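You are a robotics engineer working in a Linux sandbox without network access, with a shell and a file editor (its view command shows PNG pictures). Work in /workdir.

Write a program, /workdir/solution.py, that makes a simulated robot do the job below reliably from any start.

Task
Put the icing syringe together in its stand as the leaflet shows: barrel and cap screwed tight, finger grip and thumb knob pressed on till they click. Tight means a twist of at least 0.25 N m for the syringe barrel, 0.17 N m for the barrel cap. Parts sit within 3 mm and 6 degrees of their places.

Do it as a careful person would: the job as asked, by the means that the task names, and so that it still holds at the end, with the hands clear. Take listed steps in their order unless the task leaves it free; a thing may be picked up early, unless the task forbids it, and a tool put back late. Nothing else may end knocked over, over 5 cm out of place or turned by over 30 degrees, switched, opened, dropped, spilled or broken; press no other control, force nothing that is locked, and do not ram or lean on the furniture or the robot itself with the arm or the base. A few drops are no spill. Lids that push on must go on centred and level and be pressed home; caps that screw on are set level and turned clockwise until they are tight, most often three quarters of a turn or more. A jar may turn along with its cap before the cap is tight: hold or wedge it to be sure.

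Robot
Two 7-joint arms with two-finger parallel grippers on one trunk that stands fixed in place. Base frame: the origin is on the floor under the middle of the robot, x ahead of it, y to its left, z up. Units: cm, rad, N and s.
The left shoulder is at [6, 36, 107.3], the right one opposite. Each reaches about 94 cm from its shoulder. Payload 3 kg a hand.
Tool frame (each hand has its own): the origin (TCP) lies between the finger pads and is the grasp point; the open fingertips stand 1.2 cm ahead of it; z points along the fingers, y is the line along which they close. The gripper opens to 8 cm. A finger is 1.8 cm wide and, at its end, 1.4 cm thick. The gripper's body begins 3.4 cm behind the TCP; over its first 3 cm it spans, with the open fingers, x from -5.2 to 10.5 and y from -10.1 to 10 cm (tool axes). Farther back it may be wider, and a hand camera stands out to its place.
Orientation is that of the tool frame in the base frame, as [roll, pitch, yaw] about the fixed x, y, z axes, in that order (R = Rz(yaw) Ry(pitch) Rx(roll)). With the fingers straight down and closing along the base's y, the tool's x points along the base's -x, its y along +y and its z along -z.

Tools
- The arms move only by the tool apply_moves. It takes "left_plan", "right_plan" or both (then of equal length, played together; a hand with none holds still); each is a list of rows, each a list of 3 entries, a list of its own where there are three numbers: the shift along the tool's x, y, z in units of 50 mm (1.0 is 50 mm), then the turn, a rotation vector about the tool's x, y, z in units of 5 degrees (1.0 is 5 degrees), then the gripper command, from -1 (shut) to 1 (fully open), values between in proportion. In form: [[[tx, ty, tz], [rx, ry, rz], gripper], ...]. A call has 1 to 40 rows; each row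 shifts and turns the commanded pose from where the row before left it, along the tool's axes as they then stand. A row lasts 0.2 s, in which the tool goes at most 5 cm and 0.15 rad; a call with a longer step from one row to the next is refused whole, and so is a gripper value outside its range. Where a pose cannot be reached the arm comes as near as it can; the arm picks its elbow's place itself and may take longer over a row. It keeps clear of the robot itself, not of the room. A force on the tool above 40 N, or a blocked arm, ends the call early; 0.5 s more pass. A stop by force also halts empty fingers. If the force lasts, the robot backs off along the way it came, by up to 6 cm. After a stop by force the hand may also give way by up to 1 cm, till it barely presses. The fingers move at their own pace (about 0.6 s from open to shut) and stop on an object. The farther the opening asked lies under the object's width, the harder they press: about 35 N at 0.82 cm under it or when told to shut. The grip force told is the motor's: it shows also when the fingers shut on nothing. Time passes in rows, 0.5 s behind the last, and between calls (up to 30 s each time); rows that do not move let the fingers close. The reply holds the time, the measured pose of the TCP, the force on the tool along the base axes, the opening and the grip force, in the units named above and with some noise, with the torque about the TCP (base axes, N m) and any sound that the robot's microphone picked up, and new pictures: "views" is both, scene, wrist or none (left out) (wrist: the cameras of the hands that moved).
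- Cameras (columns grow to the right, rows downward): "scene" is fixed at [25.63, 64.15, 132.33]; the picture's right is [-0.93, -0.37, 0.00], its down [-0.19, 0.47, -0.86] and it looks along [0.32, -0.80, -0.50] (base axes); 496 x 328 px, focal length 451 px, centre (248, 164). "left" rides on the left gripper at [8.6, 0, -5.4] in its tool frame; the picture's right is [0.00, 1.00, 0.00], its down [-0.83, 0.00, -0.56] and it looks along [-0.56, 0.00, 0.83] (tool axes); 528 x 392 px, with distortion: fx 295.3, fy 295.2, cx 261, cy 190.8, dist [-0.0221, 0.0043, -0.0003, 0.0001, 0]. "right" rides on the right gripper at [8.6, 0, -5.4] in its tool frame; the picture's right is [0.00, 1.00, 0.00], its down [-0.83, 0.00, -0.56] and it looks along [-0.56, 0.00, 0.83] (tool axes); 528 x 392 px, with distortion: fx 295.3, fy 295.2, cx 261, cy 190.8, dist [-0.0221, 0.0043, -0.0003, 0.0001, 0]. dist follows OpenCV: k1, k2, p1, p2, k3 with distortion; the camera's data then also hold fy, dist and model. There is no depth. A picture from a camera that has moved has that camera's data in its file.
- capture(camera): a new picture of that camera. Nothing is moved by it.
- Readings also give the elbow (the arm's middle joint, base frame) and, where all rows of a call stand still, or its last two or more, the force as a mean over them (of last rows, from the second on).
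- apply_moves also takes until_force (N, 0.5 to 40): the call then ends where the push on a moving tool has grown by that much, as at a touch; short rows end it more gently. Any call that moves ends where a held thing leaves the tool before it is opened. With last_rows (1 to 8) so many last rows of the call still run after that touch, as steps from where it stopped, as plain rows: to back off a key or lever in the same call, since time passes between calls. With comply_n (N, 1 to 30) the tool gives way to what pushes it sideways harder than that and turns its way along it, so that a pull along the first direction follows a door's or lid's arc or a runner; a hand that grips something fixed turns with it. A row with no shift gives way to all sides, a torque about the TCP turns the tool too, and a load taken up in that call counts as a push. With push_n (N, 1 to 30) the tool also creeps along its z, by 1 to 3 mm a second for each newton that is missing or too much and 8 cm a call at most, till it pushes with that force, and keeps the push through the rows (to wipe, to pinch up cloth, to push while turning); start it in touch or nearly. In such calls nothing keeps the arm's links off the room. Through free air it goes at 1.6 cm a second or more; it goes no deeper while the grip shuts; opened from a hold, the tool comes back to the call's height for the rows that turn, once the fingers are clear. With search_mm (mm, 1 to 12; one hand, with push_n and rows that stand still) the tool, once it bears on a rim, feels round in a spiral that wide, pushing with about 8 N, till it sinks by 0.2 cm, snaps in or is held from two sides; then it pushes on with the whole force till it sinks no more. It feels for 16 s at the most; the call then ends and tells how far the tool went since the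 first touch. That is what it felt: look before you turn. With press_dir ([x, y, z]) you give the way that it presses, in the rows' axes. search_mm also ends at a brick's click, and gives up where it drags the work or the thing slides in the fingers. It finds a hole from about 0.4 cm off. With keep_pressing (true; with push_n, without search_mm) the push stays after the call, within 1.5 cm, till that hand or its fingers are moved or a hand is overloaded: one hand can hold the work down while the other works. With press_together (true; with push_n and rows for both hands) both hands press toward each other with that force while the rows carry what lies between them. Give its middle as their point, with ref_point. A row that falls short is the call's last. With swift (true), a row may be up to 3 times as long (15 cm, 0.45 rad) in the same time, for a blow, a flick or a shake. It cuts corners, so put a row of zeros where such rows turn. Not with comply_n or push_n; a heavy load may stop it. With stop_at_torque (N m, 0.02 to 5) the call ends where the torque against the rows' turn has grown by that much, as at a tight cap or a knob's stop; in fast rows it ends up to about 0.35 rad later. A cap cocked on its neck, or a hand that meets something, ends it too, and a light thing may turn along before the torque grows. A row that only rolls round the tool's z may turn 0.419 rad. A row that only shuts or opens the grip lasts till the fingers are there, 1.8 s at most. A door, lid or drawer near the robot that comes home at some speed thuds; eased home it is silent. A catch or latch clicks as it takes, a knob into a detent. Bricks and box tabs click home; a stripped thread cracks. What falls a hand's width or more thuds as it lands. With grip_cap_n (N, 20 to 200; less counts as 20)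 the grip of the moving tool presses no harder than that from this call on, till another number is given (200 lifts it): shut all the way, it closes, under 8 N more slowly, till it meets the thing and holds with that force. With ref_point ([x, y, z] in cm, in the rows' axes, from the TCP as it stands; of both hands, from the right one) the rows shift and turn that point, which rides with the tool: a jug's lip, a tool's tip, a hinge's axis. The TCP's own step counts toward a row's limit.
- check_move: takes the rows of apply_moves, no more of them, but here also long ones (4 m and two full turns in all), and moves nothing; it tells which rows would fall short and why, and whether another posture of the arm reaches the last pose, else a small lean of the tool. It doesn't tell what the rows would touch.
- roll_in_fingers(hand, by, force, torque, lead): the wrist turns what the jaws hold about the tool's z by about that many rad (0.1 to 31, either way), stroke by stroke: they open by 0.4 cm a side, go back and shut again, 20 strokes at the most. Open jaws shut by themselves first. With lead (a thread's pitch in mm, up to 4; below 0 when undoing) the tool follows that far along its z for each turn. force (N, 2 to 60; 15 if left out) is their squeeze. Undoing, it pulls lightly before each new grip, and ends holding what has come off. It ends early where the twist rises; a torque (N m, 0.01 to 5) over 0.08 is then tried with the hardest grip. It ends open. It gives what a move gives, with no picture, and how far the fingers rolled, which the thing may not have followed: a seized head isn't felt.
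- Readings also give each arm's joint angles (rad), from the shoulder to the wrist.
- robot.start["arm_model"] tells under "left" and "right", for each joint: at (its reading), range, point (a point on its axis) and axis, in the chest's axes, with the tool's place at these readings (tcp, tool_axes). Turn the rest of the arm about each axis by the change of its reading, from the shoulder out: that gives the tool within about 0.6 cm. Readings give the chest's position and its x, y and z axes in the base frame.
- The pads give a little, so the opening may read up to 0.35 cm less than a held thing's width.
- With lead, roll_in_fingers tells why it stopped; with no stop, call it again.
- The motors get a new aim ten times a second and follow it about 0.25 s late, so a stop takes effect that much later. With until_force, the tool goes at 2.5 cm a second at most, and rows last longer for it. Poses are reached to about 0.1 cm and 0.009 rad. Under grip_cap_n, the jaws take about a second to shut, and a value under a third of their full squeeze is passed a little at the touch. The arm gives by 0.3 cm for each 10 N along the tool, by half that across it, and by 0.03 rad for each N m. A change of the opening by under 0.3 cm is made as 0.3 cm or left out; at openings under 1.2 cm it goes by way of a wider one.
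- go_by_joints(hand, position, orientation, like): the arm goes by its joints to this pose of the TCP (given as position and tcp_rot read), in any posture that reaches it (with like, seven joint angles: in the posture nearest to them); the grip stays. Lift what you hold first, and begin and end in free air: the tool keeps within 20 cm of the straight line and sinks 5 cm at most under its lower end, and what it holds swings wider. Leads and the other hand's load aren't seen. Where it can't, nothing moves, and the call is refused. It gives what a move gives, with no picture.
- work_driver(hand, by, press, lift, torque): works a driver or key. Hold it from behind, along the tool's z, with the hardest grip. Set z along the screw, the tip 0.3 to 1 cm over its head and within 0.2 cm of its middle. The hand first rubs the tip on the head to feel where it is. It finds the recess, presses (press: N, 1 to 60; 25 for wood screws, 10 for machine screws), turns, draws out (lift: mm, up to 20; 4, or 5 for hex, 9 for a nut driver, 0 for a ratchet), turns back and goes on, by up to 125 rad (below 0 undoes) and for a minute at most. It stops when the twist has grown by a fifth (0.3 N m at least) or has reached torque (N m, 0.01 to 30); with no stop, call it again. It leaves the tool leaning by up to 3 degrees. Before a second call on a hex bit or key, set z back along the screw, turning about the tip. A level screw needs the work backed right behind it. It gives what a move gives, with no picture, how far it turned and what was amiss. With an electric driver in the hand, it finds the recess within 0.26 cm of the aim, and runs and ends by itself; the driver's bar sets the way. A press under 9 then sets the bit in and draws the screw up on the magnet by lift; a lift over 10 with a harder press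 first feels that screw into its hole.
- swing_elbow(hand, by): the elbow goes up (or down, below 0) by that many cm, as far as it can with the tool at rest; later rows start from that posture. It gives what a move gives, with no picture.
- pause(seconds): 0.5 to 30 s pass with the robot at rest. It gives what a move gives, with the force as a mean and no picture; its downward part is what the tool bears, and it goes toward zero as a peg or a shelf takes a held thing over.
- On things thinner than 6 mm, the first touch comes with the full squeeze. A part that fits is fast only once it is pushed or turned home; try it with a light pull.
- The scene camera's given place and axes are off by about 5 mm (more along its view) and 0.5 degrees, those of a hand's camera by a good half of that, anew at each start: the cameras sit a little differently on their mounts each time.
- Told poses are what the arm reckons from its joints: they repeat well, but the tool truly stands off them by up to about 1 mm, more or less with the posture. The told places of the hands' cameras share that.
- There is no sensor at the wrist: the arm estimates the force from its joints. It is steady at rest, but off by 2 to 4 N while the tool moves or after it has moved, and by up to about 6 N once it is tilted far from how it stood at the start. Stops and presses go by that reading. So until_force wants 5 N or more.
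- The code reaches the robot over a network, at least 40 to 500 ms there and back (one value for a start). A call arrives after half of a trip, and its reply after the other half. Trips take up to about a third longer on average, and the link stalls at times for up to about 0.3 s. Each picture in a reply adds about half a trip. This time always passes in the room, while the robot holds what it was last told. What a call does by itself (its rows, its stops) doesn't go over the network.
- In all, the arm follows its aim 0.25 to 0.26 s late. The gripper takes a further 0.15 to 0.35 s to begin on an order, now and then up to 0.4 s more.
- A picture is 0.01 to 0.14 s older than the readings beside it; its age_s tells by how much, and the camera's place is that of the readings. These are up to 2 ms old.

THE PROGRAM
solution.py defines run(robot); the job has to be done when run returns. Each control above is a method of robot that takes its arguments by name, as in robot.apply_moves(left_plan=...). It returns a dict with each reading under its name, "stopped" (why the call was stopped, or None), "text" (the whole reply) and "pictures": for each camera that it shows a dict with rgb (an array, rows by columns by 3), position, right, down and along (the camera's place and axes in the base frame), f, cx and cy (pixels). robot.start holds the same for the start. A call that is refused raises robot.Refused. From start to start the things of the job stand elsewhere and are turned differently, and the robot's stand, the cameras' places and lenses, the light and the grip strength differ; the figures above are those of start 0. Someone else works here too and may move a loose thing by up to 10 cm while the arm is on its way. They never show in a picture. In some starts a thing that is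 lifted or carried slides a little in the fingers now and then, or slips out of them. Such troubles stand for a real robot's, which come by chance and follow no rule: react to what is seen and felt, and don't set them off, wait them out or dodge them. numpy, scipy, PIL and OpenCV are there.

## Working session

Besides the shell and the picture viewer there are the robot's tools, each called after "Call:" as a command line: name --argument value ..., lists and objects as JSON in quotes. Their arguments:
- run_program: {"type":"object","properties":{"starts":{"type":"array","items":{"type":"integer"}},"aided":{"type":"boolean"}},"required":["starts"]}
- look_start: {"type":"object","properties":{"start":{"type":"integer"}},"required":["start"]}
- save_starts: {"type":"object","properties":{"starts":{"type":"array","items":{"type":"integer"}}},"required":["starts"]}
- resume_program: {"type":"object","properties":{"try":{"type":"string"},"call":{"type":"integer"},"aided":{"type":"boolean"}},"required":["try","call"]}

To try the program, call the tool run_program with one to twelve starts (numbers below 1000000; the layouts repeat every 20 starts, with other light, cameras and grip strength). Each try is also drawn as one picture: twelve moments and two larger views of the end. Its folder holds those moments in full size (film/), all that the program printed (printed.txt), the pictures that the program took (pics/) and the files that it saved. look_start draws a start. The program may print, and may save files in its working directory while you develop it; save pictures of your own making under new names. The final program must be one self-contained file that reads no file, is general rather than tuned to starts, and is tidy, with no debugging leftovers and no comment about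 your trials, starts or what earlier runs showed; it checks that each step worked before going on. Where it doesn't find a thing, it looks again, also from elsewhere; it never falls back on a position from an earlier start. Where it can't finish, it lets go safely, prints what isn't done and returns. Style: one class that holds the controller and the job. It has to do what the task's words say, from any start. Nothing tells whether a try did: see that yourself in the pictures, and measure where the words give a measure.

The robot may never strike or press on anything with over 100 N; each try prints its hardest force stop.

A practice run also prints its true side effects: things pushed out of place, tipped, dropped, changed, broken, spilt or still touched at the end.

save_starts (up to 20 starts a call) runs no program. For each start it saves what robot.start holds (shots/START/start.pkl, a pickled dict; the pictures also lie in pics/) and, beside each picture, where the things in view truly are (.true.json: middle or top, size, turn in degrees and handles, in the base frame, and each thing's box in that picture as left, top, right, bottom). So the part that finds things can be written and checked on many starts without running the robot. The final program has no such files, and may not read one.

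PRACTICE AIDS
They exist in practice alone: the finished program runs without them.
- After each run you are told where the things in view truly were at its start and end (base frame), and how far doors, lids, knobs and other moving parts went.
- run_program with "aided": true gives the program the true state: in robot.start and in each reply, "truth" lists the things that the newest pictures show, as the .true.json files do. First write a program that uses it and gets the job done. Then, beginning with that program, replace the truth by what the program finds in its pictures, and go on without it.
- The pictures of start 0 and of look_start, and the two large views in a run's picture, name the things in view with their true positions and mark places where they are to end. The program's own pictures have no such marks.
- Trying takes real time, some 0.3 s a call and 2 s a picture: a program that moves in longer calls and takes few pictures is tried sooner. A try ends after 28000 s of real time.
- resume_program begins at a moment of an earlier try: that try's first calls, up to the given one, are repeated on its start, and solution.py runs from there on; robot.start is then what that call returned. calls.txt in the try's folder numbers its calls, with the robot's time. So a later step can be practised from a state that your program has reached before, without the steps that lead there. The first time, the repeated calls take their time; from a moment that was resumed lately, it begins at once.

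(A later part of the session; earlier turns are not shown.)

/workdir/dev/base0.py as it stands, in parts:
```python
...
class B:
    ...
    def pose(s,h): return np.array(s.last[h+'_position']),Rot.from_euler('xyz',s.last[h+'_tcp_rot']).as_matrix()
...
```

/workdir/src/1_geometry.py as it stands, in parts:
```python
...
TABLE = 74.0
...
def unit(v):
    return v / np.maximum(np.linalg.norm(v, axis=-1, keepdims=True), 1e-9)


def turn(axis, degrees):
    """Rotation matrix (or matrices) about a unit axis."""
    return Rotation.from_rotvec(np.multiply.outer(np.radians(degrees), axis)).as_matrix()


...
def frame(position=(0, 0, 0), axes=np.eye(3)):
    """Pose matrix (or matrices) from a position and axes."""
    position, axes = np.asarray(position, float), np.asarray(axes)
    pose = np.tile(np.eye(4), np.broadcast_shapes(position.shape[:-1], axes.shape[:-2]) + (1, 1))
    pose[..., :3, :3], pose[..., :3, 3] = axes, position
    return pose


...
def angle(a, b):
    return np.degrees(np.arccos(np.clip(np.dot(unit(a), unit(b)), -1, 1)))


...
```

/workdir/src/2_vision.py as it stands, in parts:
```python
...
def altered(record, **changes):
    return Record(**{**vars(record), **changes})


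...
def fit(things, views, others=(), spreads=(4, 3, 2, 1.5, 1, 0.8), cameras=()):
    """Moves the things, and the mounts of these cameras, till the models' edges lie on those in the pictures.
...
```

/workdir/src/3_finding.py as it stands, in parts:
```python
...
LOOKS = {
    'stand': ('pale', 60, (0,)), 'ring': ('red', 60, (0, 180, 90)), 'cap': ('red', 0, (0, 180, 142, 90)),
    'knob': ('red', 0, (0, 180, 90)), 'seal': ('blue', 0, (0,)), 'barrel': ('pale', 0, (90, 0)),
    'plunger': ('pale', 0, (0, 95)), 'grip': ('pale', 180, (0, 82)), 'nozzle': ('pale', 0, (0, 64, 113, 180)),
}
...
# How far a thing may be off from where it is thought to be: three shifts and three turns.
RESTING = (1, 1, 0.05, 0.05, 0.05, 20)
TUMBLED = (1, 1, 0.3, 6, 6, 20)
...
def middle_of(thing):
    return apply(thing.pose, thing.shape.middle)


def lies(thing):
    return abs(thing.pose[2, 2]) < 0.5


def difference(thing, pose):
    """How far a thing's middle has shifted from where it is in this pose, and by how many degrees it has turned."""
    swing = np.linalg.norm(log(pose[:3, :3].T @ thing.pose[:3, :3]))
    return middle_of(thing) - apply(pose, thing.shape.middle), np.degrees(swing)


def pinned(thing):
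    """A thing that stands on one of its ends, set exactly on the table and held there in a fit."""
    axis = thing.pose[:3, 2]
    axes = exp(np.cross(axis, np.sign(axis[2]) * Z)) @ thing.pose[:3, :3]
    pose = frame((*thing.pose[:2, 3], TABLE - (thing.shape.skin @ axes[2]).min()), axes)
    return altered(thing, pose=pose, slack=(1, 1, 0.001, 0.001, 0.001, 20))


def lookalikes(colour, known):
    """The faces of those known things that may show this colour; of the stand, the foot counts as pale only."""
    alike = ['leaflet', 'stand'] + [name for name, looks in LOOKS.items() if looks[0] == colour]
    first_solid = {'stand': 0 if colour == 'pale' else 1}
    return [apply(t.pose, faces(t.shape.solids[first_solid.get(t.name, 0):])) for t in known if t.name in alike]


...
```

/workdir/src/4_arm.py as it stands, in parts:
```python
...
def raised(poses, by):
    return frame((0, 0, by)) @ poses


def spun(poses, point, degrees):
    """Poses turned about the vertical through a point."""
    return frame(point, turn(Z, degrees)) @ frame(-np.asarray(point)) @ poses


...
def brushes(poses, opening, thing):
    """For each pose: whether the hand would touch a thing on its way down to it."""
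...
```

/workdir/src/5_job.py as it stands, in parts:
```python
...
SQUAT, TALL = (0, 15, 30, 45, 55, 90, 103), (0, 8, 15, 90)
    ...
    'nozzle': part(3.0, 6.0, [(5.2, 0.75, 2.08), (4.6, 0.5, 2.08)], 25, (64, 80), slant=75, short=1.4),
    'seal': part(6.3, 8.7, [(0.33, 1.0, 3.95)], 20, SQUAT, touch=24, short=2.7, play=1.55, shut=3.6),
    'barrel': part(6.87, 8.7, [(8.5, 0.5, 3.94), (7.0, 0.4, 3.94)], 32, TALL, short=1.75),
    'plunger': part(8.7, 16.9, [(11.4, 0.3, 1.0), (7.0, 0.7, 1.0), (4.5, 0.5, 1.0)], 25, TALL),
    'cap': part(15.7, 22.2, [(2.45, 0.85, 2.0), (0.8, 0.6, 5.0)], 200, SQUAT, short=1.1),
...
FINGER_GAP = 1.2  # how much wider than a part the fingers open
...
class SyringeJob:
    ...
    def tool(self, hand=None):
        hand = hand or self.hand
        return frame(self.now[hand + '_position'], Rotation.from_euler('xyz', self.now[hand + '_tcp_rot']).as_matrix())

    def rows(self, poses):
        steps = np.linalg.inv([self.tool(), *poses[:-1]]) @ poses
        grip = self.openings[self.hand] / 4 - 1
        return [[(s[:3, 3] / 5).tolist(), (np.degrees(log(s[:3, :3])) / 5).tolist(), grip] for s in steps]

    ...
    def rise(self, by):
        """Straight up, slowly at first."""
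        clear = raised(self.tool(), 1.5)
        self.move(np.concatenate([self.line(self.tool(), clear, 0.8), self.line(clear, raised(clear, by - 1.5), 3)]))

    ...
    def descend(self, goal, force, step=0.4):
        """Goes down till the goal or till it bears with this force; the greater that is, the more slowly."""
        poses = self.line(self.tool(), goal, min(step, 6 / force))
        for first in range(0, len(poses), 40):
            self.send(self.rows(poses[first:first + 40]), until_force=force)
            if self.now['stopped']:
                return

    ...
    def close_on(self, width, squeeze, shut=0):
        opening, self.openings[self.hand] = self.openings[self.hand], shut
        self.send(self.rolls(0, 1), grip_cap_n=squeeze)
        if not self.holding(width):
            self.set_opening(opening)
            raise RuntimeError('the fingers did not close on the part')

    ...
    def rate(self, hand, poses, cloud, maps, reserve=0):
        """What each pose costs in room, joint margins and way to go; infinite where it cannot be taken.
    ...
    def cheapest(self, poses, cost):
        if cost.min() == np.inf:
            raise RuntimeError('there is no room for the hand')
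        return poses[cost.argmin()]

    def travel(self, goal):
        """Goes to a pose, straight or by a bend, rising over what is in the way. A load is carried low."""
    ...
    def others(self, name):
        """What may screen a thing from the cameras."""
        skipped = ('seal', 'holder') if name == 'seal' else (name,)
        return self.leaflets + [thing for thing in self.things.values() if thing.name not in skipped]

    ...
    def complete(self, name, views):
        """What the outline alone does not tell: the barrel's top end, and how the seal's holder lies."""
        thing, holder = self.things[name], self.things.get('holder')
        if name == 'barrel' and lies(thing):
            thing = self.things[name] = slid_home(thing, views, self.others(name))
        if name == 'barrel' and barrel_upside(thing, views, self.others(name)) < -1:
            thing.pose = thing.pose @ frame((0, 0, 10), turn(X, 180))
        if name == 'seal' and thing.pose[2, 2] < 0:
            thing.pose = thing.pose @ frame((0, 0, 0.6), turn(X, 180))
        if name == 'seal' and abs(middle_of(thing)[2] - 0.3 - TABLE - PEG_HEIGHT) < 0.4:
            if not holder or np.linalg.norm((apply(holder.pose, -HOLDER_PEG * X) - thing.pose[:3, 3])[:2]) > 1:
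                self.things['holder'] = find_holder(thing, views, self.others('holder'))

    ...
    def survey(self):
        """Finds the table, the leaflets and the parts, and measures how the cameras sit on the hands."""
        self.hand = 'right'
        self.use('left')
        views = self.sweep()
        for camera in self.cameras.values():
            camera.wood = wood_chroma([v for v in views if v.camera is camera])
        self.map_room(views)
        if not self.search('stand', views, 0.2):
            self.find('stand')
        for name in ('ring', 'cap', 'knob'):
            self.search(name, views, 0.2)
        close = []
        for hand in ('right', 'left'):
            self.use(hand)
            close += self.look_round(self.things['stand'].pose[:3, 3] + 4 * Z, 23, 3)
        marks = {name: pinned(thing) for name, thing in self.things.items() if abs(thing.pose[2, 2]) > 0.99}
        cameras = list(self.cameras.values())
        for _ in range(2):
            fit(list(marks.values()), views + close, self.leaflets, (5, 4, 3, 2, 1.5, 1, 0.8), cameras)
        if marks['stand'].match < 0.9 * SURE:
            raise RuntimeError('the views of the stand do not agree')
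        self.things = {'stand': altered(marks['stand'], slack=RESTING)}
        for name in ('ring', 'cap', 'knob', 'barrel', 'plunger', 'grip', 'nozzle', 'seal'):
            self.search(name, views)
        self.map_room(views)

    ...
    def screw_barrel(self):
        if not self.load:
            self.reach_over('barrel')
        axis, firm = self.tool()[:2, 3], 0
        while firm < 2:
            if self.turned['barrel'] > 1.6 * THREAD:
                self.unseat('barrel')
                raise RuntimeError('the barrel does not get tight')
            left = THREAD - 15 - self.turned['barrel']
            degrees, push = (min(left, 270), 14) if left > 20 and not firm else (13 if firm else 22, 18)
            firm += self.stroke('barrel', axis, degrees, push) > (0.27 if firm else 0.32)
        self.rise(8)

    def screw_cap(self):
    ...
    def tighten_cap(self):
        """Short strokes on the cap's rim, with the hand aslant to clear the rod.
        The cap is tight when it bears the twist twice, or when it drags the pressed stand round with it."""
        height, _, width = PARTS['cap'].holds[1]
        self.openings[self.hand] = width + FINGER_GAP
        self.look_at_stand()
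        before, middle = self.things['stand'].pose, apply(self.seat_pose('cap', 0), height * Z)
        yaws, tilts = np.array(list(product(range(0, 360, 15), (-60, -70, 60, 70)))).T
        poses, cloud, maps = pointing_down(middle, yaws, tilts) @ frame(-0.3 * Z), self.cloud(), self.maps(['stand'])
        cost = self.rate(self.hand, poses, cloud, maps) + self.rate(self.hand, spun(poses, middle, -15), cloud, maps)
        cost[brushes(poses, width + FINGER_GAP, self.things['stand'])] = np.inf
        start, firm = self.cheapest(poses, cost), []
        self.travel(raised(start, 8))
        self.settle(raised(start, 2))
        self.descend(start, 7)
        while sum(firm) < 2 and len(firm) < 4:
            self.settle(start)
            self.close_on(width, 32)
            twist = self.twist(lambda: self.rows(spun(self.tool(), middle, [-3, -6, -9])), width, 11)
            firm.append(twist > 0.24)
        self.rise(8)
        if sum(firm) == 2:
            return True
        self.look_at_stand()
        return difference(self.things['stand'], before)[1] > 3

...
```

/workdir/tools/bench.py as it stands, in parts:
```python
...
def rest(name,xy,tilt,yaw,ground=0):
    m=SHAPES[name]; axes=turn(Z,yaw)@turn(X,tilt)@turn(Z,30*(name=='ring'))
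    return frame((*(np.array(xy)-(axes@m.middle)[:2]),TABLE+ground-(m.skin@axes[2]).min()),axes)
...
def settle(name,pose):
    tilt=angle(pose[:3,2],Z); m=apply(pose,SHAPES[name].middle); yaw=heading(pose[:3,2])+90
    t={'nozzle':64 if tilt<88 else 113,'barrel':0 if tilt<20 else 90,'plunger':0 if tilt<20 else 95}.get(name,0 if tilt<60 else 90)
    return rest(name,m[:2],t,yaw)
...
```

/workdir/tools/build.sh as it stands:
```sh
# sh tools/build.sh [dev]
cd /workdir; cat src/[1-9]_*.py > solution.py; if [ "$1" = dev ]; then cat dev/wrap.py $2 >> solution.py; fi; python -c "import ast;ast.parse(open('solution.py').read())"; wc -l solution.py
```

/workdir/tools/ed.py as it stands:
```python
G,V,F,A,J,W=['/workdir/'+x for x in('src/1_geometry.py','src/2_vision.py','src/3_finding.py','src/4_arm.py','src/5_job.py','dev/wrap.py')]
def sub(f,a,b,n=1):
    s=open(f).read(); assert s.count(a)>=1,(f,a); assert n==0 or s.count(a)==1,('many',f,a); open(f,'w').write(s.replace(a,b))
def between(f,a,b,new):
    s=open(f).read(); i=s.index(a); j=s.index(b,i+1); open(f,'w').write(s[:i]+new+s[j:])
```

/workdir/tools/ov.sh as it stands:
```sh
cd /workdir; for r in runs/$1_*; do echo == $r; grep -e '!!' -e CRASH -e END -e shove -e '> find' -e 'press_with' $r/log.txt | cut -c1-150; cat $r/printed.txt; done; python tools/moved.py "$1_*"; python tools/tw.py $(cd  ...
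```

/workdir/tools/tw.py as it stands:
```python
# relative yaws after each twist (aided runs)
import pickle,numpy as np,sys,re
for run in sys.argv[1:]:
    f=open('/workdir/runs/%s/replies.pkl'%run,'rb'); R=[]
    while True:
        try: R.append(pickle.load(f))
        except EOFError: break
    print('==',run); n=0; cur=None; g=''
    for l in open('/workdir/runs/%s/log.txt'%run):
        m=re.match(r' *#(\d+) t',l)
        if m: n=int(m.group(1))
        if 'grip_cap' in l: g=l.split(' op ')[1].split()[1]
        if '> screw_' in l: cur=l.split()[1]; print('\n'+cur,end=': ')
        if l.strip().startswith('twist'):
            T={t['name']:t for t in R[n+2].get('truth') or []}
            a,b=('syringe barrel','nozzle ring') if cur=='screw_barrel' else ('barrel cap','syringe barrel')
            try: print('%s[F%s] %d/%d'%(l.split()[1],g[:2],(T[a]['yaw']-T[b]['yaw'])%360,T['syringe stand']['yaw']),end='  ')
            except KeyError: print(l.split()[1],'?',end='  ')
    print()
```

```bash
cd /workdir && cp -r src old/src_033 && python - <<'E'
exec(open('/workdir/tools/ed.py').read())
between(F,"def pinned(thing):","def lookalikes(",'''def rested(thing, slack):
    """A thing set exactly on the table, at the nearest of the tilts at which it can rest."""
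    axis, model = thing.pose[:3, 2], thing.shape
    error = min((tilt - angle(axis, Z) for tilt in LOOKS[thing.name][2]), key=abs)
    axes = turn(unit(np.cross(Z, axis)), error) @ thing.pose[:3, :3]
    position = (*(middle_of(thing) - axes @ model.middle)[:2], TABLE - (model.skin @ axes[2]).min())
    return altered(thing, pose=frame(position, axes), slack=slack)


''')
sub(F,"RESTING = (1, 1, 0.05, 0.05, 0.05, 20)","PINNED = (1, 1, 0.001, 0.001, 0.001, 20)\nRESTING = (1, 1, 0.05, 0.05, 0.05, 20)")
sub(J,"marks = {name: pinned(thing) for name","marks = {name: rested(thing, PINNED) for name")
sub(J,'''        """What the outline alone does not tell: the barrel's top end, and how the seal's holder lies."""
        thing, holder = self.things[name], self.things.get('holder')
''','''        """What the outline alone does not tell: that a thing rests on the table, where the barrel's top end is, and
        how the seal's holder lies."""
        thing, holder, resting = self.things[name], self.things.get('holder'), rested(self.things[name], RESTING)
        shift, swing = difference(thing, resting.pose)
        if thing.slack is not RESTING and abs(shift[2]) < 0.9 and swing < 6:
            fit([resting], views, self.others(name))
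            thing = self.things[name] = resting if resting.match > thing.match - 0.05 else thing
''')
sub(J,"(4.5, 0.5, 1.0)], 25, TALL),","(4.5, 0.5, 1.0)], 25, TALL, short=1.0),")
sub(J,"touch=24, short=2.7","touch=19, short=2.7")
between(J,"        cost = self.rate(self.hand, poses, cloud, maps) + self.rate(self.hand, spun(poses, middle, -15), cloud, maps)","        self.rise(8)\n        if sum(firm) == 2",'''        cost = sum(self.rate(self.hand, spun(poses, middle, spin), cloud, maps) for spin in (18, -12))
        cost[brushes(poses, width + FINGER_GAP, self.things['stand'])] = np.inf
        start, firm = self.cheapest(poses, cost), []
        self.travel(raised(start, 8))
        self.settle(raised(start, 2))
        self.descend(start, 7)
        while sum(firm) < 2 and len(firm) < 6:
            self.settle(spun(start, middle, 8 * (firm.count(False) % 3)))  # where they slip, the fingers try elsewhere
            self.close_on(width, 32)
            twist = self.twist(lambda: self.rows(spun(self.tool(), middle, [-3, -6, -9])), width, 11)
            firm.append(twist > 0.24)
''')
E
grep -n pinned src/*.py tools/*.py; awk 'length>120' src/*.py; cat tools/regress.py; cat /tmp/r2.sh; cat tools/bench.py | head -50
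```

```text
# prints numbers that a mere tidying must leave unchanged
import sys; sys.argv=sys.argv[:1]
exec(open('/workdir/tools/bench.py').read())
r=lambda v:np.round(v,3).tolist()
for s in (3,12):
    job=world(s,True)
    for n,t in job.things.items(): print(s,n,r(middle_of(t)),r(t.pose[:3,2]),r(t.match))
    print([r(t.pose[:3,3]) for t in job.leaflets],job.backdrop.sum(),job.table.sum())
    for n in PARTS:
        g=job.plan_grasp(n); print(n,g.hand,r(g.cost),g.rest,r(g.hold[:3].ravel()))
    for n in ('nozzle','barrel','grip'):
        p=job.plan_shove(n); print(n,p.hand,r(p.cost),r(p.shift),r(p.approach[:3].ravel()))
main([2,16],['nozzle','cap'])
exec(open('/workdir/tools/replay.py').read())
V=load('028_start43'); t=make_thing('nozzle',frame((53,9,75)))
import re
L=open('/workdir/runs/028_start43/log.txt').read(); n=int(re.findall(r'picture (\d+)',L[:L.index('tilt 139.3')])[-1])
o=search_round(t,V[n-2:n+1],[]); print(r(middle_of(o)),r(angle(o.pose[:3,2],Z)),r(o.match),r(o.score))
export OMP_NUM_THREADS=1 OPENBLAS_NUM_THREADS=1; python $1 0 1 2 3 4 5 6 7 8 9 > /tmp/a.txt 2>&1 & python $1 10 11 12 13 14 15 16 17 18 19 > /tmp/b.txt 2>&1; wait; cat /tmp/a.txt /tmp/b.txt
import sys,os; ARGS=sys.argv[1:]; __name__='x'; exec(open('/workdir/tools/worlds.py').read())
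RESTS={'ring':(0,180,90),'nozzle':(113,64),'seal':(0,),'barrel':(90,),'plunger':(95,),'cap':(0,180,142),'grip':(0,82),'knob':(0,180,90)}
def rest(name,xy,tilt,yaw,ground=0):
    m=SHAPES[name]; axes=turn(Z,yaw)@turn(X,tilt)@turn(Z,30*(name=='ring'))
    return frame((*(np.array(xy)-(axes@m.middle)[:2]),TABLE+ground-(m.skin@axes[2]).min()),axes)
def setup(s,name):
    job=world(s)
    for n in PARTS:
        if n==name: break
        job.things.pop(n,None); job.note_seated(n,0)
    return job
def dropped(job,name,tilt,rng):
    a=middle_of(job.things[name])[:2]; b=job.things['stand'].pose[:2,3]; H=job.maps([name],[0])[0]
    for _ in range(200):
        xy=a+(b-a)*max(0,rng.uniform(-.6,.9))+rng.normal(0,2,2); p=rest(name,xy,tilt,rng.uniform(0,360))
        if clearance(raised(p,.1)[None],SHAPES[name].skin,[H])[0] and job.table[table_cells(apply(p,SHAPES[name].skin))].all(): return p
def settle(name,pose):
    tilt=angle(pose[:3,2],Z); m=apply(pose,SHAPES[name].middle); yaw=heading(pose[:3,2])+90
    t={'nozzle':64 if tilt<88 else 113,'barrel':0 if tilt<20 else 90,'plunger':0 if tilt<20 else 95}.get(name,0 if tilt<60 else 90)
    return rest(name,m[:2],t,yaw)
def chain(job,name):
    o=''
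    for step in range(7):
        th=job.things[name]; g=job.plan_grasp(name)
        if g and g.rest is None: return True,o+'D'
        if g:
            r,c=job.rest_pose(name,g.hand,g.hold,g.width,g.rest,job.free_spots(name)); o+='R%d '%g.rest; th.pose=settle(name,r)
        else:
            try: p=job.plan_shove(name)
            except RuntimeError: return False,o+'X'
            th.pose=frame(unit(p.shift)*(np.linalg.norm(p.shift)-1.3))@th.pose; o+='S%d%s '%(np.linalg.norm(p.shift),'o'*(p.opening>0)+'d'*p.drags)
            if PARTS[name].tilts is SQUAT and unit(p.shift)@th.pose[:3,2]<-.8: th.pose=rest(name,middle_of(th)[:2],0,heading(th.pose[:3,0]))
    return False,o+'L'
def main(seeds,names):
  for s in seeds:
    rng=np.random.default_rng(s+int(os.environ.get('SEED',0))); out=[]
    for name in names:
        for tilt in RESTS[name]:
            job=setup(s,name); p=dropped(job,name,tilt,rng)
            if p is None: continue
            job.things[name].pose=p; t0=time.time(); ok,o=chain(job,name)
            out.append('%s%s%d[%s]%s'%('' if ok else '**',name[:4],tilt,o,'' if ok else '@%.1f,%.1f,%d'%(*apply(p,SHAPES[name].middle)[:2],heading(p[:3,0])))+('(%ds)'%(time.time()-t0) if time.time()-t0>15 else ''))
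    print(s,' '.join(out),flush=True)
if os.environ.get('NAMES'): main(map(int,ARGS),os.environ['NAMES'].split(',') if os.environ['NAMES']!='all' else list(PARTS))
```

```bash
cd /workdir && (OMP_NUM_THREADS=1 timeout 550 python tools/regress.py > /tmp/reg2.txt 2>&1; diff /tmp/reg1.txt /tmp/reg2.txt | cut -c1-170 | head -70)
```

```text
12,46c12,46
< ring right 0.764 None [0.0, 1.0, 0.0, 0.0, 1.0, -0.0, 0.0, 0.0, -0.0, -0.0, -1.0, 2.4]
< nozzle right 0.058 None [-0.935, -0.354, -0.0, -0.0, -0.354, 0.935, 0.0, 0.0, -0.0, -0.0, -1.0, 5.95]
< seal left 3.302 None [-0.777, 0.63, -0.0, -0.0, 0.63, 0.777, 0.0, 0.0, -0.0, -0.0, -1.0, 1.33]
< barrel right 0.926 0 [-0.0, -0.5, -0.866, 6.062, -1.0, 0.0, 0.0, 0.0, 0.0, 0.866, -0.5, 3.9]
< plunger left 0.762 None [-0.89, 0.457, -0.0, -0.0, 0.457, 0.89, 0.0, 0.0, -0.0, -0.0, -1.0, 11.7]
< cap left 1.116 None [0.694, 0.72, 0.0, 0.0, 0.72, -0.694, 0.0, 0.0, -0.0, -0.0, -1.0, 3.3]
< grip right 2.305 None [1.0, -0.0, 0.0, 0.0, -0.0, -1.0, -0.0, -0.0, -0.0, -0.0, -1.0, 1.7]
< knob right 3.015 None [-0.625, -0.78, -0.0, -0.0, -0.78, 0.625, -0.0, -0.0, -0.0, -0.0, -1.0, 1.5]
< nozzle left 4.926 [-3.3, -8.508, 0.0] [-0.752, 0.649, -0.119, -1.983, 0.657, 0.753, -0.039, 0.047, 0.064, -0.108, -0.992, 2.944]
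< barrel left 0.852 [1.652, -3.738, 0.0] [-0.423, 0.906, 0.021, 0.133, -0.072, -0.057, 0.996, -1.863, 0.903, 0.42, 0.089, 12.101]
< grip right 1.385 [3.081, 2.411, 0.0] [0.664, 0.704, 0.253, 0.931, 0.631, -0.709, 0.317, 3.421, 0.402, -0.05, -0.914, 2.812]
< 12 stand [55.647, 8.312, 77.115] [-0.002, 0.001, 1.0] 0.593
< 12 ring [43.703, 13.243, 74.894] [0.0, 0.0, 1.0] 0.627
< 12 cap [44.498, 4.224, 75.246] [0.0, 0.0, 1.0] 0.664
< 12 knob [38.111, 22.036, 74.819] [0.0, 0.0, 1.0] 0.785
< 12 barrel [42.673, -11.754, 75.812] [-0.224, -0.974, -0.0] 0.611
< 12 plunger [56.081, -14.019, 80.639] [-0.0, -0.0, 1.0] 0.696
< 12 grip [41.899, 28.627, 75.194] [-0.0, -0.0, 1.0] 0.717
< 12 nozzle [51.178, -4.782, 76.726] [-0.0, 0.0, 1.0] 0.633
< 12 seal [57.345, 27.994, 78.215] [-0.0, -0.0, 1.0] 0.759
< 12 holder [56.738, 24.462, 76.086] [-0.001, -0.002, 1.0] 0.57
< [[71.63, 3.426, 73.99], [71.628, 62.539, 74.02]] 2.3991096e+07 13162
< ring right 0.723 None [0.0, 1.0, 0.0, 0.0, 1.0, -0.0, 0.0, 0.0, -0.0, -0.0, -1.0, 2.4]
< nozzle right 0.07 None [-0.553, -0.833, -0.0, -0.0, -0.833, 0.553, -0.0, -0.0, -0.0, -0.0, -1.0, 5.95]
< seal left 3.304 None [-0.762, 0.647, -0.0, -0.0, 0.647, 0.762, 0.0, 0.0, -0.0, -0.0, -1.0, 1.33]
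< barrel right 0.406 0 [-0.0, -0.259, 0.966, -8.21, -1.0, 0.0, 0.0, -0.0, -0.0, -0.966, -0.259, 2.7]
< plunger right 0.019 None [-0.812, -0.584, -0.0, -0.0, -0.584, 0.812, 0.0, 0.0, -0.0, -0.0, -1.0, 11.7]
< cap left 0.357 None [-0.799, 0.601, -0.0, -0.0, 0.601, 0.799, 0.0, 0.0, -0.0, -0.0, -1.0, 3.3]
< grip right 1.49 None [-1.0, -0.0, -0.0, -0.0, 0.0, 1.0, 0.0, 0.0, -0.0, -0.0, -1.0, 1.7]
< knob right 0.623 None [-0.919, -0.395, -0.0, -0.0, -0.395, 0.919, 0.0, 0.0, -0.0, -0.0, -1.0, 1.5]
< nozzle right 0.988 [-1.098, 4.145, 0.0] [-0.296, -0.947, -0.123, -0.342, -0.948, 0.307, -0.082, -4.018, 0.116, 0.092, -0.989, 2.107]
< barrel right 0.961 [-1.215, -5.274, 0.0] [-0.688, -0.726, 0.005, -0.277, 0.03, -0.036, -0.999, 0.016, 0.725, -0.687, 0.047, -2.887]
< grip right 1.712 [3.2, -4.438, 0.0] [-0.133, -0.983, 0.123, -3.047, -0.99, 0.126, -0.064, 3.378, 0.048, -0.131, -0.99, 2.61]
< 2 nozz113[S9 S13 R64 D] nozz64[R64 D] cap0[D] cap180[R90 R30 D] cap142[R90 R30 D]
< 16 nozz113[S12 R64 D] nozz64[D] cap0[D] cap180[R90 R30 D] cap142[R90 R45 D]
---
> ring right 0.798 None [0.0, 1.0, 0.0, 0.0, 1.0, -0.0, 0.0, 0.0, -0.0, -0.0, -1.0, 2.4]
> nozzle right 0.11 None [-0.935, -0.354, -0.0, -0.0, -0.354, 0.935, 0.0, 0.0, -0.0, -0.0, -1.0, 5.95]
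> seal left 3.302 None [-0.588, 0.809, 0.0, 0.0, 0.809, 0.588, 0.0, 0.0, -0.0, -0.0, -1.0, 1.33]
> barrel right 0.874 0 [-0.0, -0.5, -0.866, 6.062, -1.0, 0.0, 0.0, 0.0, 0.0, 0.866, -0.5, 3.9]
> plunger left 0.763 None [-0.741, 0.672, -0.0, -0.0, 0.672, 0.741, 0.0, 0.0, -0.0, -0.0, -1.0, 11.7]
> cap left 1.063 None [0.694, 0.72, 0.0, 0.0, 0.72, -0.694, 0.0, 0.0, -0.0, -0.0, -1.0, 3.3]
> grip right 1.974 None [-1.0, -0.0, -0.0, -0.0, 0.0, 1.0, 0.0, 0.0, -0.0, -0.0, -1.0, 1.7]
> knob right 3.038 None [-0.625, -0.78, -0.0, -0.0, -0.78, 0.625, -0.0, -0.0, -0.0, -0.0, -1.0, 1.5]
> nozzle left 4.978 [-3.3, -8.508, 0.0] [-0.752, 0.649, -0.119, -1.983, 0.657, 0.753, -0.039, 0.047, 0.064, -0.108, -0.992, 2.944]
> barrel left 0.897 [1.652, -3.738, 0.0] [-0.423, 0.906, 0.021, 0.133, -0.072, -0.057, 0.996, -1.863, 0.903, 0.42, 0.089, 12.101]
> grip right 1.427 [3.934, 3.078, 0.0] [-0.652, 0.752, 0.096, 1.896, 0.751, 0.658, -0.052, 3.932, -0.102, 0.038, -0.994, 2.655]
> 12 stand [55.647, 8.312, 77.123] [-0.002, 0.001, 1.0] 0.593
> 12 ring [43.701, 13.244, 74.897] [0.0, 0.0, 1.0] 0.628
> 12 cap [44.495, 4.225, 75.25] [0.0, 0.0, 1.0] 0.666
> 12 knob [38.111, 22.035, 74.827] [0.0, 0.0, 1.0] 0.779
> 12 barrel [42.677, -11.74, 75.824] [-0.222, -0.975, -0.0] 0.611
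> 12 plunger [56.081, -14.019, 80.637] [-0.0, -0.0, 1.0] 0.697
> 12 grip [41.9, 28.626, 75.201] [-0.0, -0.0, 1.0] 0.717
> 12 nozzle [51.177, -4.78, 76.734] [-0.0, 0.0, 1.0] 0.634
> 12 seal [57.347, 27.991, 78.22] [0.0, -0.0, 1.0] 0.756
> 12 holder [56.74, 24.461, 76.088] [-0.001, -0.002, 1.0] 0.57
> [[71.63, 3.423, 73.99], [71.635, 62.535, 74.02]] 2.399094e+07 13163
> ring right 0.767 None [-0.866, -0.5, -0.0, -0.0, -0.5, 0.866, 0.0, 0.0, -0.0, -0.0, -1.0, 2.4]
> nozzle right 0.054 None [-0.355, -0.935, -0.0, -0.0, -0.935, 0.355, -0.0, -0.0, -0.0, -0.0, -1.0, 5.95]
> seal left 3.303 None [-0.601, 0.799, 0.0, 0.0, 0.799, 0.601, 0.0, 0.0, -0.0, -0.0, -1.0, 1.33]
> barrel right 0.53 0 [-0.0, -0.0, 1.0, -7.0, -1.0, 0.0, -0.0, -0.0, -0.0, -1.0, -0.0, 0.4]
> plunger right 0.026 None [-0.702, -0.712, -0.0, -0.0, -0.712, 0.702, -0.0, -0.0, -0.0, -0.0, -1.0, 11.7]
> cap right 0.209 None [-0.96, 0.281, -0.0, -0.0, 0.281, 0.96, 0.0, 0.0, -0.0, -0.0, -1.0, 3.3]
> grip right 1.542 None [-1.0, -0.0, -0.0, -0.0, 0.0, 1.0, 0.0, 0.0, -0.0, -0.0, -1.0, 1.7]
> knob right 0.618 None [-0.776, -0.631, -0.0, -0.0, -0.631, 0.776, 0.0, 0.0, -0.0, -0.0, -1.0, 1.5]
> nozzle left 1.702 [-0.801, 4.326, 0.0] [-0.419, 0.907, 0.032, 0.809, 0.904, 0.42, -0.079, -4.173, -0.085, -0.004, -0.996, 1.69]
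> barrel left 0.892 [-1.083, -4.751, 0.0] [0.675, 0.737, 0.034, -0.642, 0.121, -0.066, -0.991, 1.948, -0.728, 0.673, -0.133, -3.065]
> grip right 1.507 [3.04, -4.497, 0.0] [-0.561, -0.827, -0.015, -3.502, -0.823, 0.56, -0.095, 3.287, 0.087, -0.041, -0.995, 2.267]
```

```bash
cd /workdir && tail -4 /tmp/reg2.txt | cut -c1-200; cp /tmp/reg2.txt /tmp/reg1.txt; sh tools/build.sh dev
```

```text
grip right 1.507 [3.04, -4.497, 0.0] [-0.561, -0.827, -0.015, -3.502, -0.823, 0.56, -0.095, 3.287, 0.087, -0.041, -0.995, 2.267]
2 nozz113[S9 S13 R64 D] nozz64[R64 D] cap0[D] cap180[R90 R15 D] cap142[R90 R15 D]
16 nozz113[S12 R64 D] nozz64[D] cap0[D] cap180[R90 R30 D] cap142[R90 R30 D]
[53.488, 9.583, 76.776] 139.168 0.651 0.514
1791 solution.py
```

Call:
run_program --starts '[61,66,67,68,69,70]' --aided true

```text
start 61: the program ran to its end; ended at 636 s after 437 calls; force stops 0; side effects: none; picture: runs/034_start61/film.png
truly, at the start (base frame, cm): syringe stand middle [53.3, -1.4, 77.2], turned -93.0 degrees; nozzle ring middle [41.0, 12.5, 75.1], turned -93.0 degrees; star nozzle middle [43.3, 22.9, 76.8], turned -137.0 degrees; silicone seal middle [54.9, 18.8, 78.4], turned -90.0 degrees; syringe plunger middle [60.0, -28.7, 80.7], turned 160.0 degrees; syringe barrel middle [48.9, -21.3, 76.0], turned 50.0 degrees; barrel cap middle [41.7, 0.5, 75.4], turned 58.0 degrees; finger grip middle [40.0, -8.5, 75.3], turned 86.0 degrees; thumb knob middle [63.3, -18.6, 74.9], turned -132.0 degrees; syringe leaflet middle [69.2, 6.6, 88.3], turned -91.0 degrees; nozzle holder middle [54.9, 15.2, 76.2], turned -90.0 degrees; roller cage middle [49.5, 38.4, 74.9], turned -72.0 degrees; turntable leaflet middle [71.9, 52.5, 88.3], turned -90.0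 degrees
truly, at the end (base frame, cm): syringe stand middle [53.1, -1.3, 77.2], turned -101.0 degrees; nozzle ring middle [53.2, -1.3, 80.7], turned -101.0 degrees; silicone seal middle [53.2, -1.3, 80.6], turned 20.0 degrees; syringe plunger middle [53.2, -1.3, 89.4], turned 155.0 degrees; syringe barrel middle [53.2, -1.3, 85.9], turned 122.0 degrees; barrel cap middle [53.2, -1.3, 91.1], turned -140.0 degrees; finger grip middle [53.2, -1.3, 92.7], turned 79.0 degrees; thumb knob middle [53.2, -1.3, 96.1], turned -92.0 degrees; centre knob middle [40.5, 70.5, 74.7], turned -90.0 degrees; bronze bush middle [42.0, 47.5, 74.9], turned -90.0 degrees; turntable foot middle [51.5, 60.0, 77.1], turned -90.0 degrees; roller cage middle [49.5, 38.4, 74.9], turned -72.0 degrees; small platter middle [50.0, 81.5, 74.9], turned -90.0 degrees; turntable leaflet middle [71.9, 52.5, 88.3], turned -90.0 degrees

start 66: the program ran to its end; ended at 746 s after 483 calls; force stops 0; side effects: none; picture: runs/034_start66/film.png
truly, at the start (base frame, cm): syringe stand middle [52.4, -4.1, 77.2], turned -87.0 degrees; nozzle ring middle [39.2, 2.2, 75.1], turned -164.0 degrees; star nozzle middle [44.0, 26.4, 76.8], turned 112.0 degrees; silicone seal middle [54.5, 17.1, 78.4], turned -90.0 degrees; syringe plunger middle [42.0, -28.5, 80.7], turned 122.0 degrees; syringe barrel middle [51.0, -20.5, 76.0], turned 127.0 degrees; barrel cap middle [39.5, -8.9, 75.4], turned -133.0 degrees; finger grip middle [42.3, 14.4, 75.3], turned 36.0 degrees; thumb knob middle [68.1, -24.4, 74.9], turned 171.0 degrees; syringe leaflet middle [69.9, 7.3, 88.3], turned -84.0 degrees; nozzle holder middle [54.5, 13.5, 76.2], turned -90.0 degrees; roller cage middle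 [49.5, 38.4, 74.9], turned -72.0 degrees; turntable leaflet middle [71.8, 52.5, 88.3], turned -90.0 degrees
truly, at the end (base frame, cm): syringe stand middle [52.4, -3.9, 77.2], turned -101.0 degrees; nozzle ring middle [52.4, -3.9, 80.7], turned -162.0 degrees; silicone seal middle [52.4, -4.0, 80.6], turned -102.0 degrees; syringe plunger middle [52.4, -4.0, 89.4], turned 111.0 degrees; syringe barrel middle [52.4, -3.9, 85.9], turned 180.0 degrees; barrel cap middle [52.4, -3.9, 91.1], turned 180.0 degrees; finger grip middle [52.4, -3.9, 92.7], turned 78.0 degrees; thumb knob middle [52.4, -4.0, 96.1], turned 164.0 degrees; centre knob middle [40.5, 70.5, 74.7], turned -90.0 degrees; bronze bush middle [42.0, 47.5, 74.9], turned -90.0 degrees; turntable foot middle [51.5, 60.0, 77.1], turned -90.0 degrees; roller cage middle [49.5, 38.4, 74.9], turned -72.0 degrees; small platter middle [50.0, 81.5, 74.9], turned -90.0 degrees; turntable leaflet middle [71.8, 52.5, 88.3], turned -90.0 degrees

start 67: the program ran to its end; ended at 723 s after 446 calls; force stops 1, the hardest at 40 N; side effects: none; picture: runs/034_start67/film.png
truly, at the start (base frame, cm): syringe stand middle [50.0, 6.9, 77.2], turned -91.0 degrees; nozzle ring middle [39.4, 18.3, 75.1], turned 147.0 degrees; star nozzle middle [54.4, 15.5, 75.7], turned 115.0 degrees; silicone seal middle [52.1, 29.3, 78.4], turned -97.0 degrees; syringe plunger middle [37.5, 7.5, 80.7], turned -101.0 degrees; syringe barrel middle [38.8, -14.0, 76.0], turned 26.0 degrees; barrel cap middle [37.6, -2.5, 75.4], turned -50.0 degrees; finger grip middle [39.3, 31.0, 75.3], turned -31.0 degrees; thumb knob middle [53.5, -17.3, 74.9], turned 30.0 degrees; nozzle holder middle [51.7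, 25.7, 76.2], turned -97.0 degrees; syringe leaflet middle [65.7, 5.6, 88.3], turned -91.0 degrees; roller cage middle [44.5, 48.4, 74.9], turned -72.0 degrees; turntable leaflet middle [66.9, 62.5, 88.3], turned -90.0 degrees
truly, at the end (base frame, cm): syringe stand middle [49.7, 6.9, 77.2], turned -100.0 degrees; nozzle ring middle [49.7, 6.9, 80.7], turned -162.0 degrees; star nozzle middle [49.7, 6.9, 79.8], turned -123.0 degrees; silicone seal middle [49.8, 6.9, 80.6], turned -111.0 degrees; syringe plunger middle [49.7, 6.9, 89.4], turned -112.0 degrees; syringe barrel middle [49.7, 6.9, 85.9], turned 107.0 degrees; barrel cap middle [49.7, 6.9, 91.1], turned -163.0 degrees; finger grip middle [49.7, 6.9, 92.7], turned 65.0 degrees; thumb knob middle [49.7, 6.9, 96.1], turned 28.0 degrees; bronze bush middle [37.0, 57.5, 74.9], turned -90.0 degrees; roller cage middle [44.5, 48.4, 74.9], turned -72.0 degrees; turntable foot middle [46.5, 70.0, 77.1], turned -90.0 degrees; centre knob middle [35.5, 80.5, 74.7], turned -90.0 degrees; turntable leaflet middle [66.9, 62.5, 88.3], turned -90.0 degrees

start 68: the program ran to its end; ended at 598 s after 418 calls; force stops 0; side effects: none; picture: runs/034_start68/film.png
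truly, at the start (base frame, cm): syringe stand middle [49.1, -7.8, 77.2], turned 146.0 degrees; nozzle ring middle [41.9, 14.2, 75.1], turned 39.0 degrees; star nozzle middle [54.8, 25.1, 76.8], turned 141.0 degrees; silicone seal middle [52.6, 12.4, 78.4], turned -81.0 degrees; syringe plunger middle [35.8, -22.3, 80.7], turned -4.0 degrees; syringe barrel middle [51.7, -22.7, 76.0], turned 66.0 degrees; barrel cap middle [34.8, -14.9, 75.4], turned -13.0 degrees; finger grip middle [36.3, -0.8, 75.3], turned -75.0 degrees; thumb knob middle [41.9, -27.3, 74.9], turned -121.0 degrees; nozzle holder middle [53.2, 8.9, 76.2], turned -81.0 degrees; syringe leaflet middle [67.3, -3.8, 88.3], turned -90.0 degrees
truly, at the end (base frame, cm): syringe stand middle [49.3, -7.7, 77.2], turned 134.0 degrees; nozzle ring middle [49.2, -7.6, 80.7], turned 14.0 degrees; star nozzle middle [49.2, -7.7, 79.8], turned 119.0 degrees; silicone seal middle [49.3, -7.7, 80.6], turned -119.0 degrees; syringe plunger middle [49.2, -7.6, 89.4], turned -18.0 degrees; syringe barrel middle [49.2, -7.6, 85.9], turned 73.0 degrees; barrel cap middle [49.2, -7.6, 91.1], turned -170.0 degrees; finger grip middle [49.2, -7.6, 92.7], turned 75.0 degrees; thumb knob middle [49.2, -7.6, 96.1], turned -116.0 degrees; bronze bush middle [37.0, 47.5, 74.9], turned -90.0 degrees; centre knob middle [35.5, 70.5, 74.7], turned -90.0 degrees; turntable foot middle [46.5, 60.0, 77.1], turned -90.0 degrees; turntable leaflet middle [66.8, 52.5, 88.3], turned -90.0 degrees; roller cage middle [44.5, 38.4, 74.9], turned -72.0 degrees; small platter middle [45.0, 81.5, 74.9], turned -90.0 degrees

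start 69: the program ran to its end; ended at 796 s after 412 calls; force stops 0; side effects: none; picture: runs/034_start69/film.png
truly, at the start (base frame, cm): syringe stand middle [56.6, -1.1, 77.2], turned -86.0 degrees; nozzle ring middle [41.8, 11.7, 75.1], turned 126.0 degrees; star nozzle middle [70.7, 22.8, 76.8], turned 171.0 degrees; silicone seal middle [52.7, 21.6, 78.4], turned -86.0 degrees; syringe plunger middle [39.2, -26.8, 80.7], turned -50.0 degrees; syringe barrel middle [44.7, -0.9, 76.0], turned 112.0 degrees; barrel cap middle [58.6, -12.6, 75.4], turned -157.0 degrees; finger grip middle [47.0, -20.3, 75.3], turned -14.0 degrees; thumb knob middle [47.2, -9.8, 74.9], turned -176.0 degrees; nozzle holder middle [53.0, 18.0, 76.2], turned -86.0 degrees; turntable leaflet middle [71.9, 52.5, 88.3], turned -90.0 degrees; roller cage middle [49.5, 38.4, 74.9], turned -72.0 degrees; syringe leaflet middle [71.9, -3.0, 88.3], turned -90.0 degrees; turntable foot middle [51.5, 60.0, 77.1], turned -90.0 degrees
truly, at the end (base frame, cm): syringe stand middle [56.7, -0.9, 77.2], turned -93.0 degrees; nozzle ring middle [56.7, -0.9, 80.7], turned 146.0 degrees; star nozzle middle [56.8, -1.0, 79.8], turned 148.0 degrees; silicone seal middle [56.7, -0.9, 80.6], turned -91.0 degrees; syringe plunger middle [56.7, -1.0, 89.4], turned -31.0 degrees; syringe barrel middle [56.7, -0.9, 85.9], turned 117.0 degrees; barrel cap middle [56.7, -0.9, 91.1], turned 150.0 degrees; finger grip middle [56.7, -0.9, 92.7], turned -93.0 degrees; thumb knob middle [56.7, -1.0, 96.1], turned -168.0 degrees; centre knob middle [40.5, 70.5, 74.7], turned -90.0 degrees; bronze bush middle [42.0, 47.5, 74.9], turned -90.0 degrees; turntable foot middle [51.5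, 60.0, 77.1], turned -90.0 degrees; roller cage middle [49.5, 38.4, 74.9], turned -72.0 degrees; small platter middle [50.0, 81.5, 74.9], turned -90.0 degrees; turntable leaflet middle [72.1, 52.6, 88.3], turned -89.0 degrees

start 70: the program ran to its end; ended at 707 s after 419 calls; force stops 0; side effects: none; picture: runs/034_start70/film.png
truly, at the start (base frame, cm): syringe stand middle [59.7, 2.3, 77.2], turned -88.0 degrees; nozzle ring middle [48.1, -5.3, 75.1], turned -53.0 degrees; star nozzle middle [65.8, -10.2, 76.8], turned -86.0 degrees; silicone seal middle [58.8, 27.1, 78.4], turned -87.0 degrees; syringe plunger middle [56.4, -10.4, 80.7], turned 36.0 degrees; syringe barrel middle [59.8, -22.0, 76.0], turned -100.0 degrees; barrel cap middle [45.5, 5.0, 75.4], turned 165.0 degrees; finger grip middle [49.9, 27.7, 75.3], turned -112.0 degrees; thumb knob middle [48.6, 13.2, 74.9], turned 132.0 degrees; nozzle holder middle [59.0, 23.5, 76.2], turned -87.0 degrees; syringe leaflet middle [76.9, 2.0, 88.3], turned -90.0 degrees; roller cage middle [54.5, 43.4, 74.9], turned -72.0 degrees; bronze bush middle [47.0, 52.5, 74.9], turned -90.0 degrees
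truly, at the end (base frame, cm): syringe stand middle [59.7, 2.4, 77.2], turned -92.0 degrees; nozzle ring middle [59.7, 2.4, 80.7], turned -94.0 degrees; silicone seal middle [59.7, 2.5, 80.6], turned -67.0 degrees; syringe plunger middle [59.6, 2.4, 89.4], turned 29.0 degrees; syringe barrel middle [59.7, 2.4, 85.9], turned -46.0 degrees; barrel cap middle [59.7, 2.4, 91.1], turned -7.0 degrees; finger grip middle [59.7, 2.4, 92.7], turned -92.0 degrees; thumb knob middle [59.6, 2.4, 96.1], turned 127.0 degrees; bronze bush middle [47.0, 52.5, 74.9], turned -90.0 degrees; centre knob middle [45.5, 75.5, 74.7], turned -90.0 degrees; turntable foot middle [56.5, 65.0, 77.1], turned -90.0 degrees; roller cage middle [54.5, 43.4, 74.9], turned -72.0 degrees
```

```bash
cd /workdir && sh tools/ov.sh 034; grep -n "passed its limit" runs/034_*/log.txt | cut -c1-200; cat tools/moved.py
```

```text
== runs/034_start61
  !! close_on RuntimeError('the fingers did not close on the part')
END t636 cpu60 pics 72
== runs/034_start66
  !! insert RuntimeError('the ring did not go in')
  !! send RuntimeError('the barrel slipped out of the fingers')
 > find barrel t258 cpu39 #162 right
  !! send RuntimeError('the barrel slipped out of the fingers')
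 > find barrel t301 cpu42 #189 right
  !! send RuntimeError('the barrel slipped out of the fingers')
 > find barrel t328 cpu44 #209 right
END t746 cpu56 pics 82
== runs/034_start67
  !! insert RuntimeError('the ring did not go in')
END t723 cpu63 pics 70
== runs/034_start68
END t598 cpu63 pics 68
== runs/034_start69
END t796 cpu61 pics 68
== runs/034_start70
END t707 cpu63 pics 68
034_start69 turntable leaflet calls 81 82 [71.9, 52.5, 88.3] [72.1, 52.6, 88.3] -89.0
== 034_start61
screw_barrel: 0.03 246/-95  0.06 358/-95  0.09 109/-95  0.15 271/-95  0.05 249/-95  0.35 231/-95  0.44 230/-95  
screw_cap: 0.01 75/-95  0.03 187/-95  -0.03 300/-95  0.18 101/-95  0.04 97/-95  0.48 98/-96  0.71 98/-101  
== 034_start66
screw_barrel: 0.08 333/-87  -0.01 84/-87  0.08 195/-87  -0.03 29/-87  0.13 8/-87  0.38 350/-87  0.64 347/-91  
screw_cap: -0.01 6/-91  0.04 113/-91  -0.02 221/-91  0.23 0/-91  0.19 0/-91  0.59 359/-94  0.55 0/-101  
== 034_start67
screw_barrel: -0.05 293/-90  0.02 29/-90  0.04 126/-90  0.07 305/-90  0.08 283/-90  0.32 275/-90  0.61 275/-91  0.48 274/-91  
screw_cap: 0.02 87/-91  0.03 191/-91  0.01 295/-91  0.2 92/-91  0.13 90/-91  0.22 91/-91  0.52 90/-95  0.46 90/-100  
== 034_start68
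screw_barrel: 0.05 77/146  0.07 173/146  0.02 269/146  0.01 96/146  0.1 74/146  0.61 66/146  0.57 60/142  
screw_cap: 0.02 121/142  0.01 231/142  0.06 338/142  0.08 117/142  0.11 117/142  0.64 118/136  0.54 117/134  
== 034_start69
screw_barrel: 0.09 348/-87  0.03 95/-87  0.05 202/-87  0.04 16/-87  0.05 353/-87  0.51 336/-87  0.43 336/-88  
screw_cap: 0.0 38/-88  0.04 145/-88  0.01 252/-88  0.09 43/-88  0.18 33/-88  0.37 33/-89  0.43 33/-93  
== 034_start70
screw_barrel: 0.01 67/-88  0.01 177/-88  0.02 286/-88  0.04 92/-88  0.03 70/-88  0.11 57/-88  0.46 52/-91  0.14 51/-91  0.46 52/-91  
screw_cap: 0.04 39/-91  0.0 147/-91  0.03 254/-91  0.18 39/-91  0.24 40/-91  0.46 39/-92  0.54 40/-92  
runs/034_start67/log.txt:106:  #140 t252 {'until_force': 19} [49.79, 6.63, 82.94] F [-0.2, -0.3, 1.0] op 3.77 12.9 stopped in row 8 (left hand): the force on the tool passed its limit at 40 N (the rea
import pickle,numpy as np,sys,glob
JOB=('nozzle ring','star nozzle','silicone seal','syringe barrel','syringe plunger','barrel cap','finger grip','thumb knob','syringe stand')
for d in sorted(sum((glob.glob('/workdir/runs/'+a) for a in sys.argv[1:]),[])):
    f=open(d+'/replies.pkl','rb'); last={}; i=-1
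    while True:
        try: r=pickle.load(f); i+=1
        except EOFError: break
        if isinstance(r,dict):
            for t in r.get('truth') or []:
                n=t['name']
                if n in last and n not in JOB and (np.abs(np.subtract(t['centre'],last[n][1])).max()>.15): print(d.split('/')[-1],n,'calls',last[n][0],i,last[n][1],t['centre'],t['yaw'])
                last[n]=(i,t['centre'])
```

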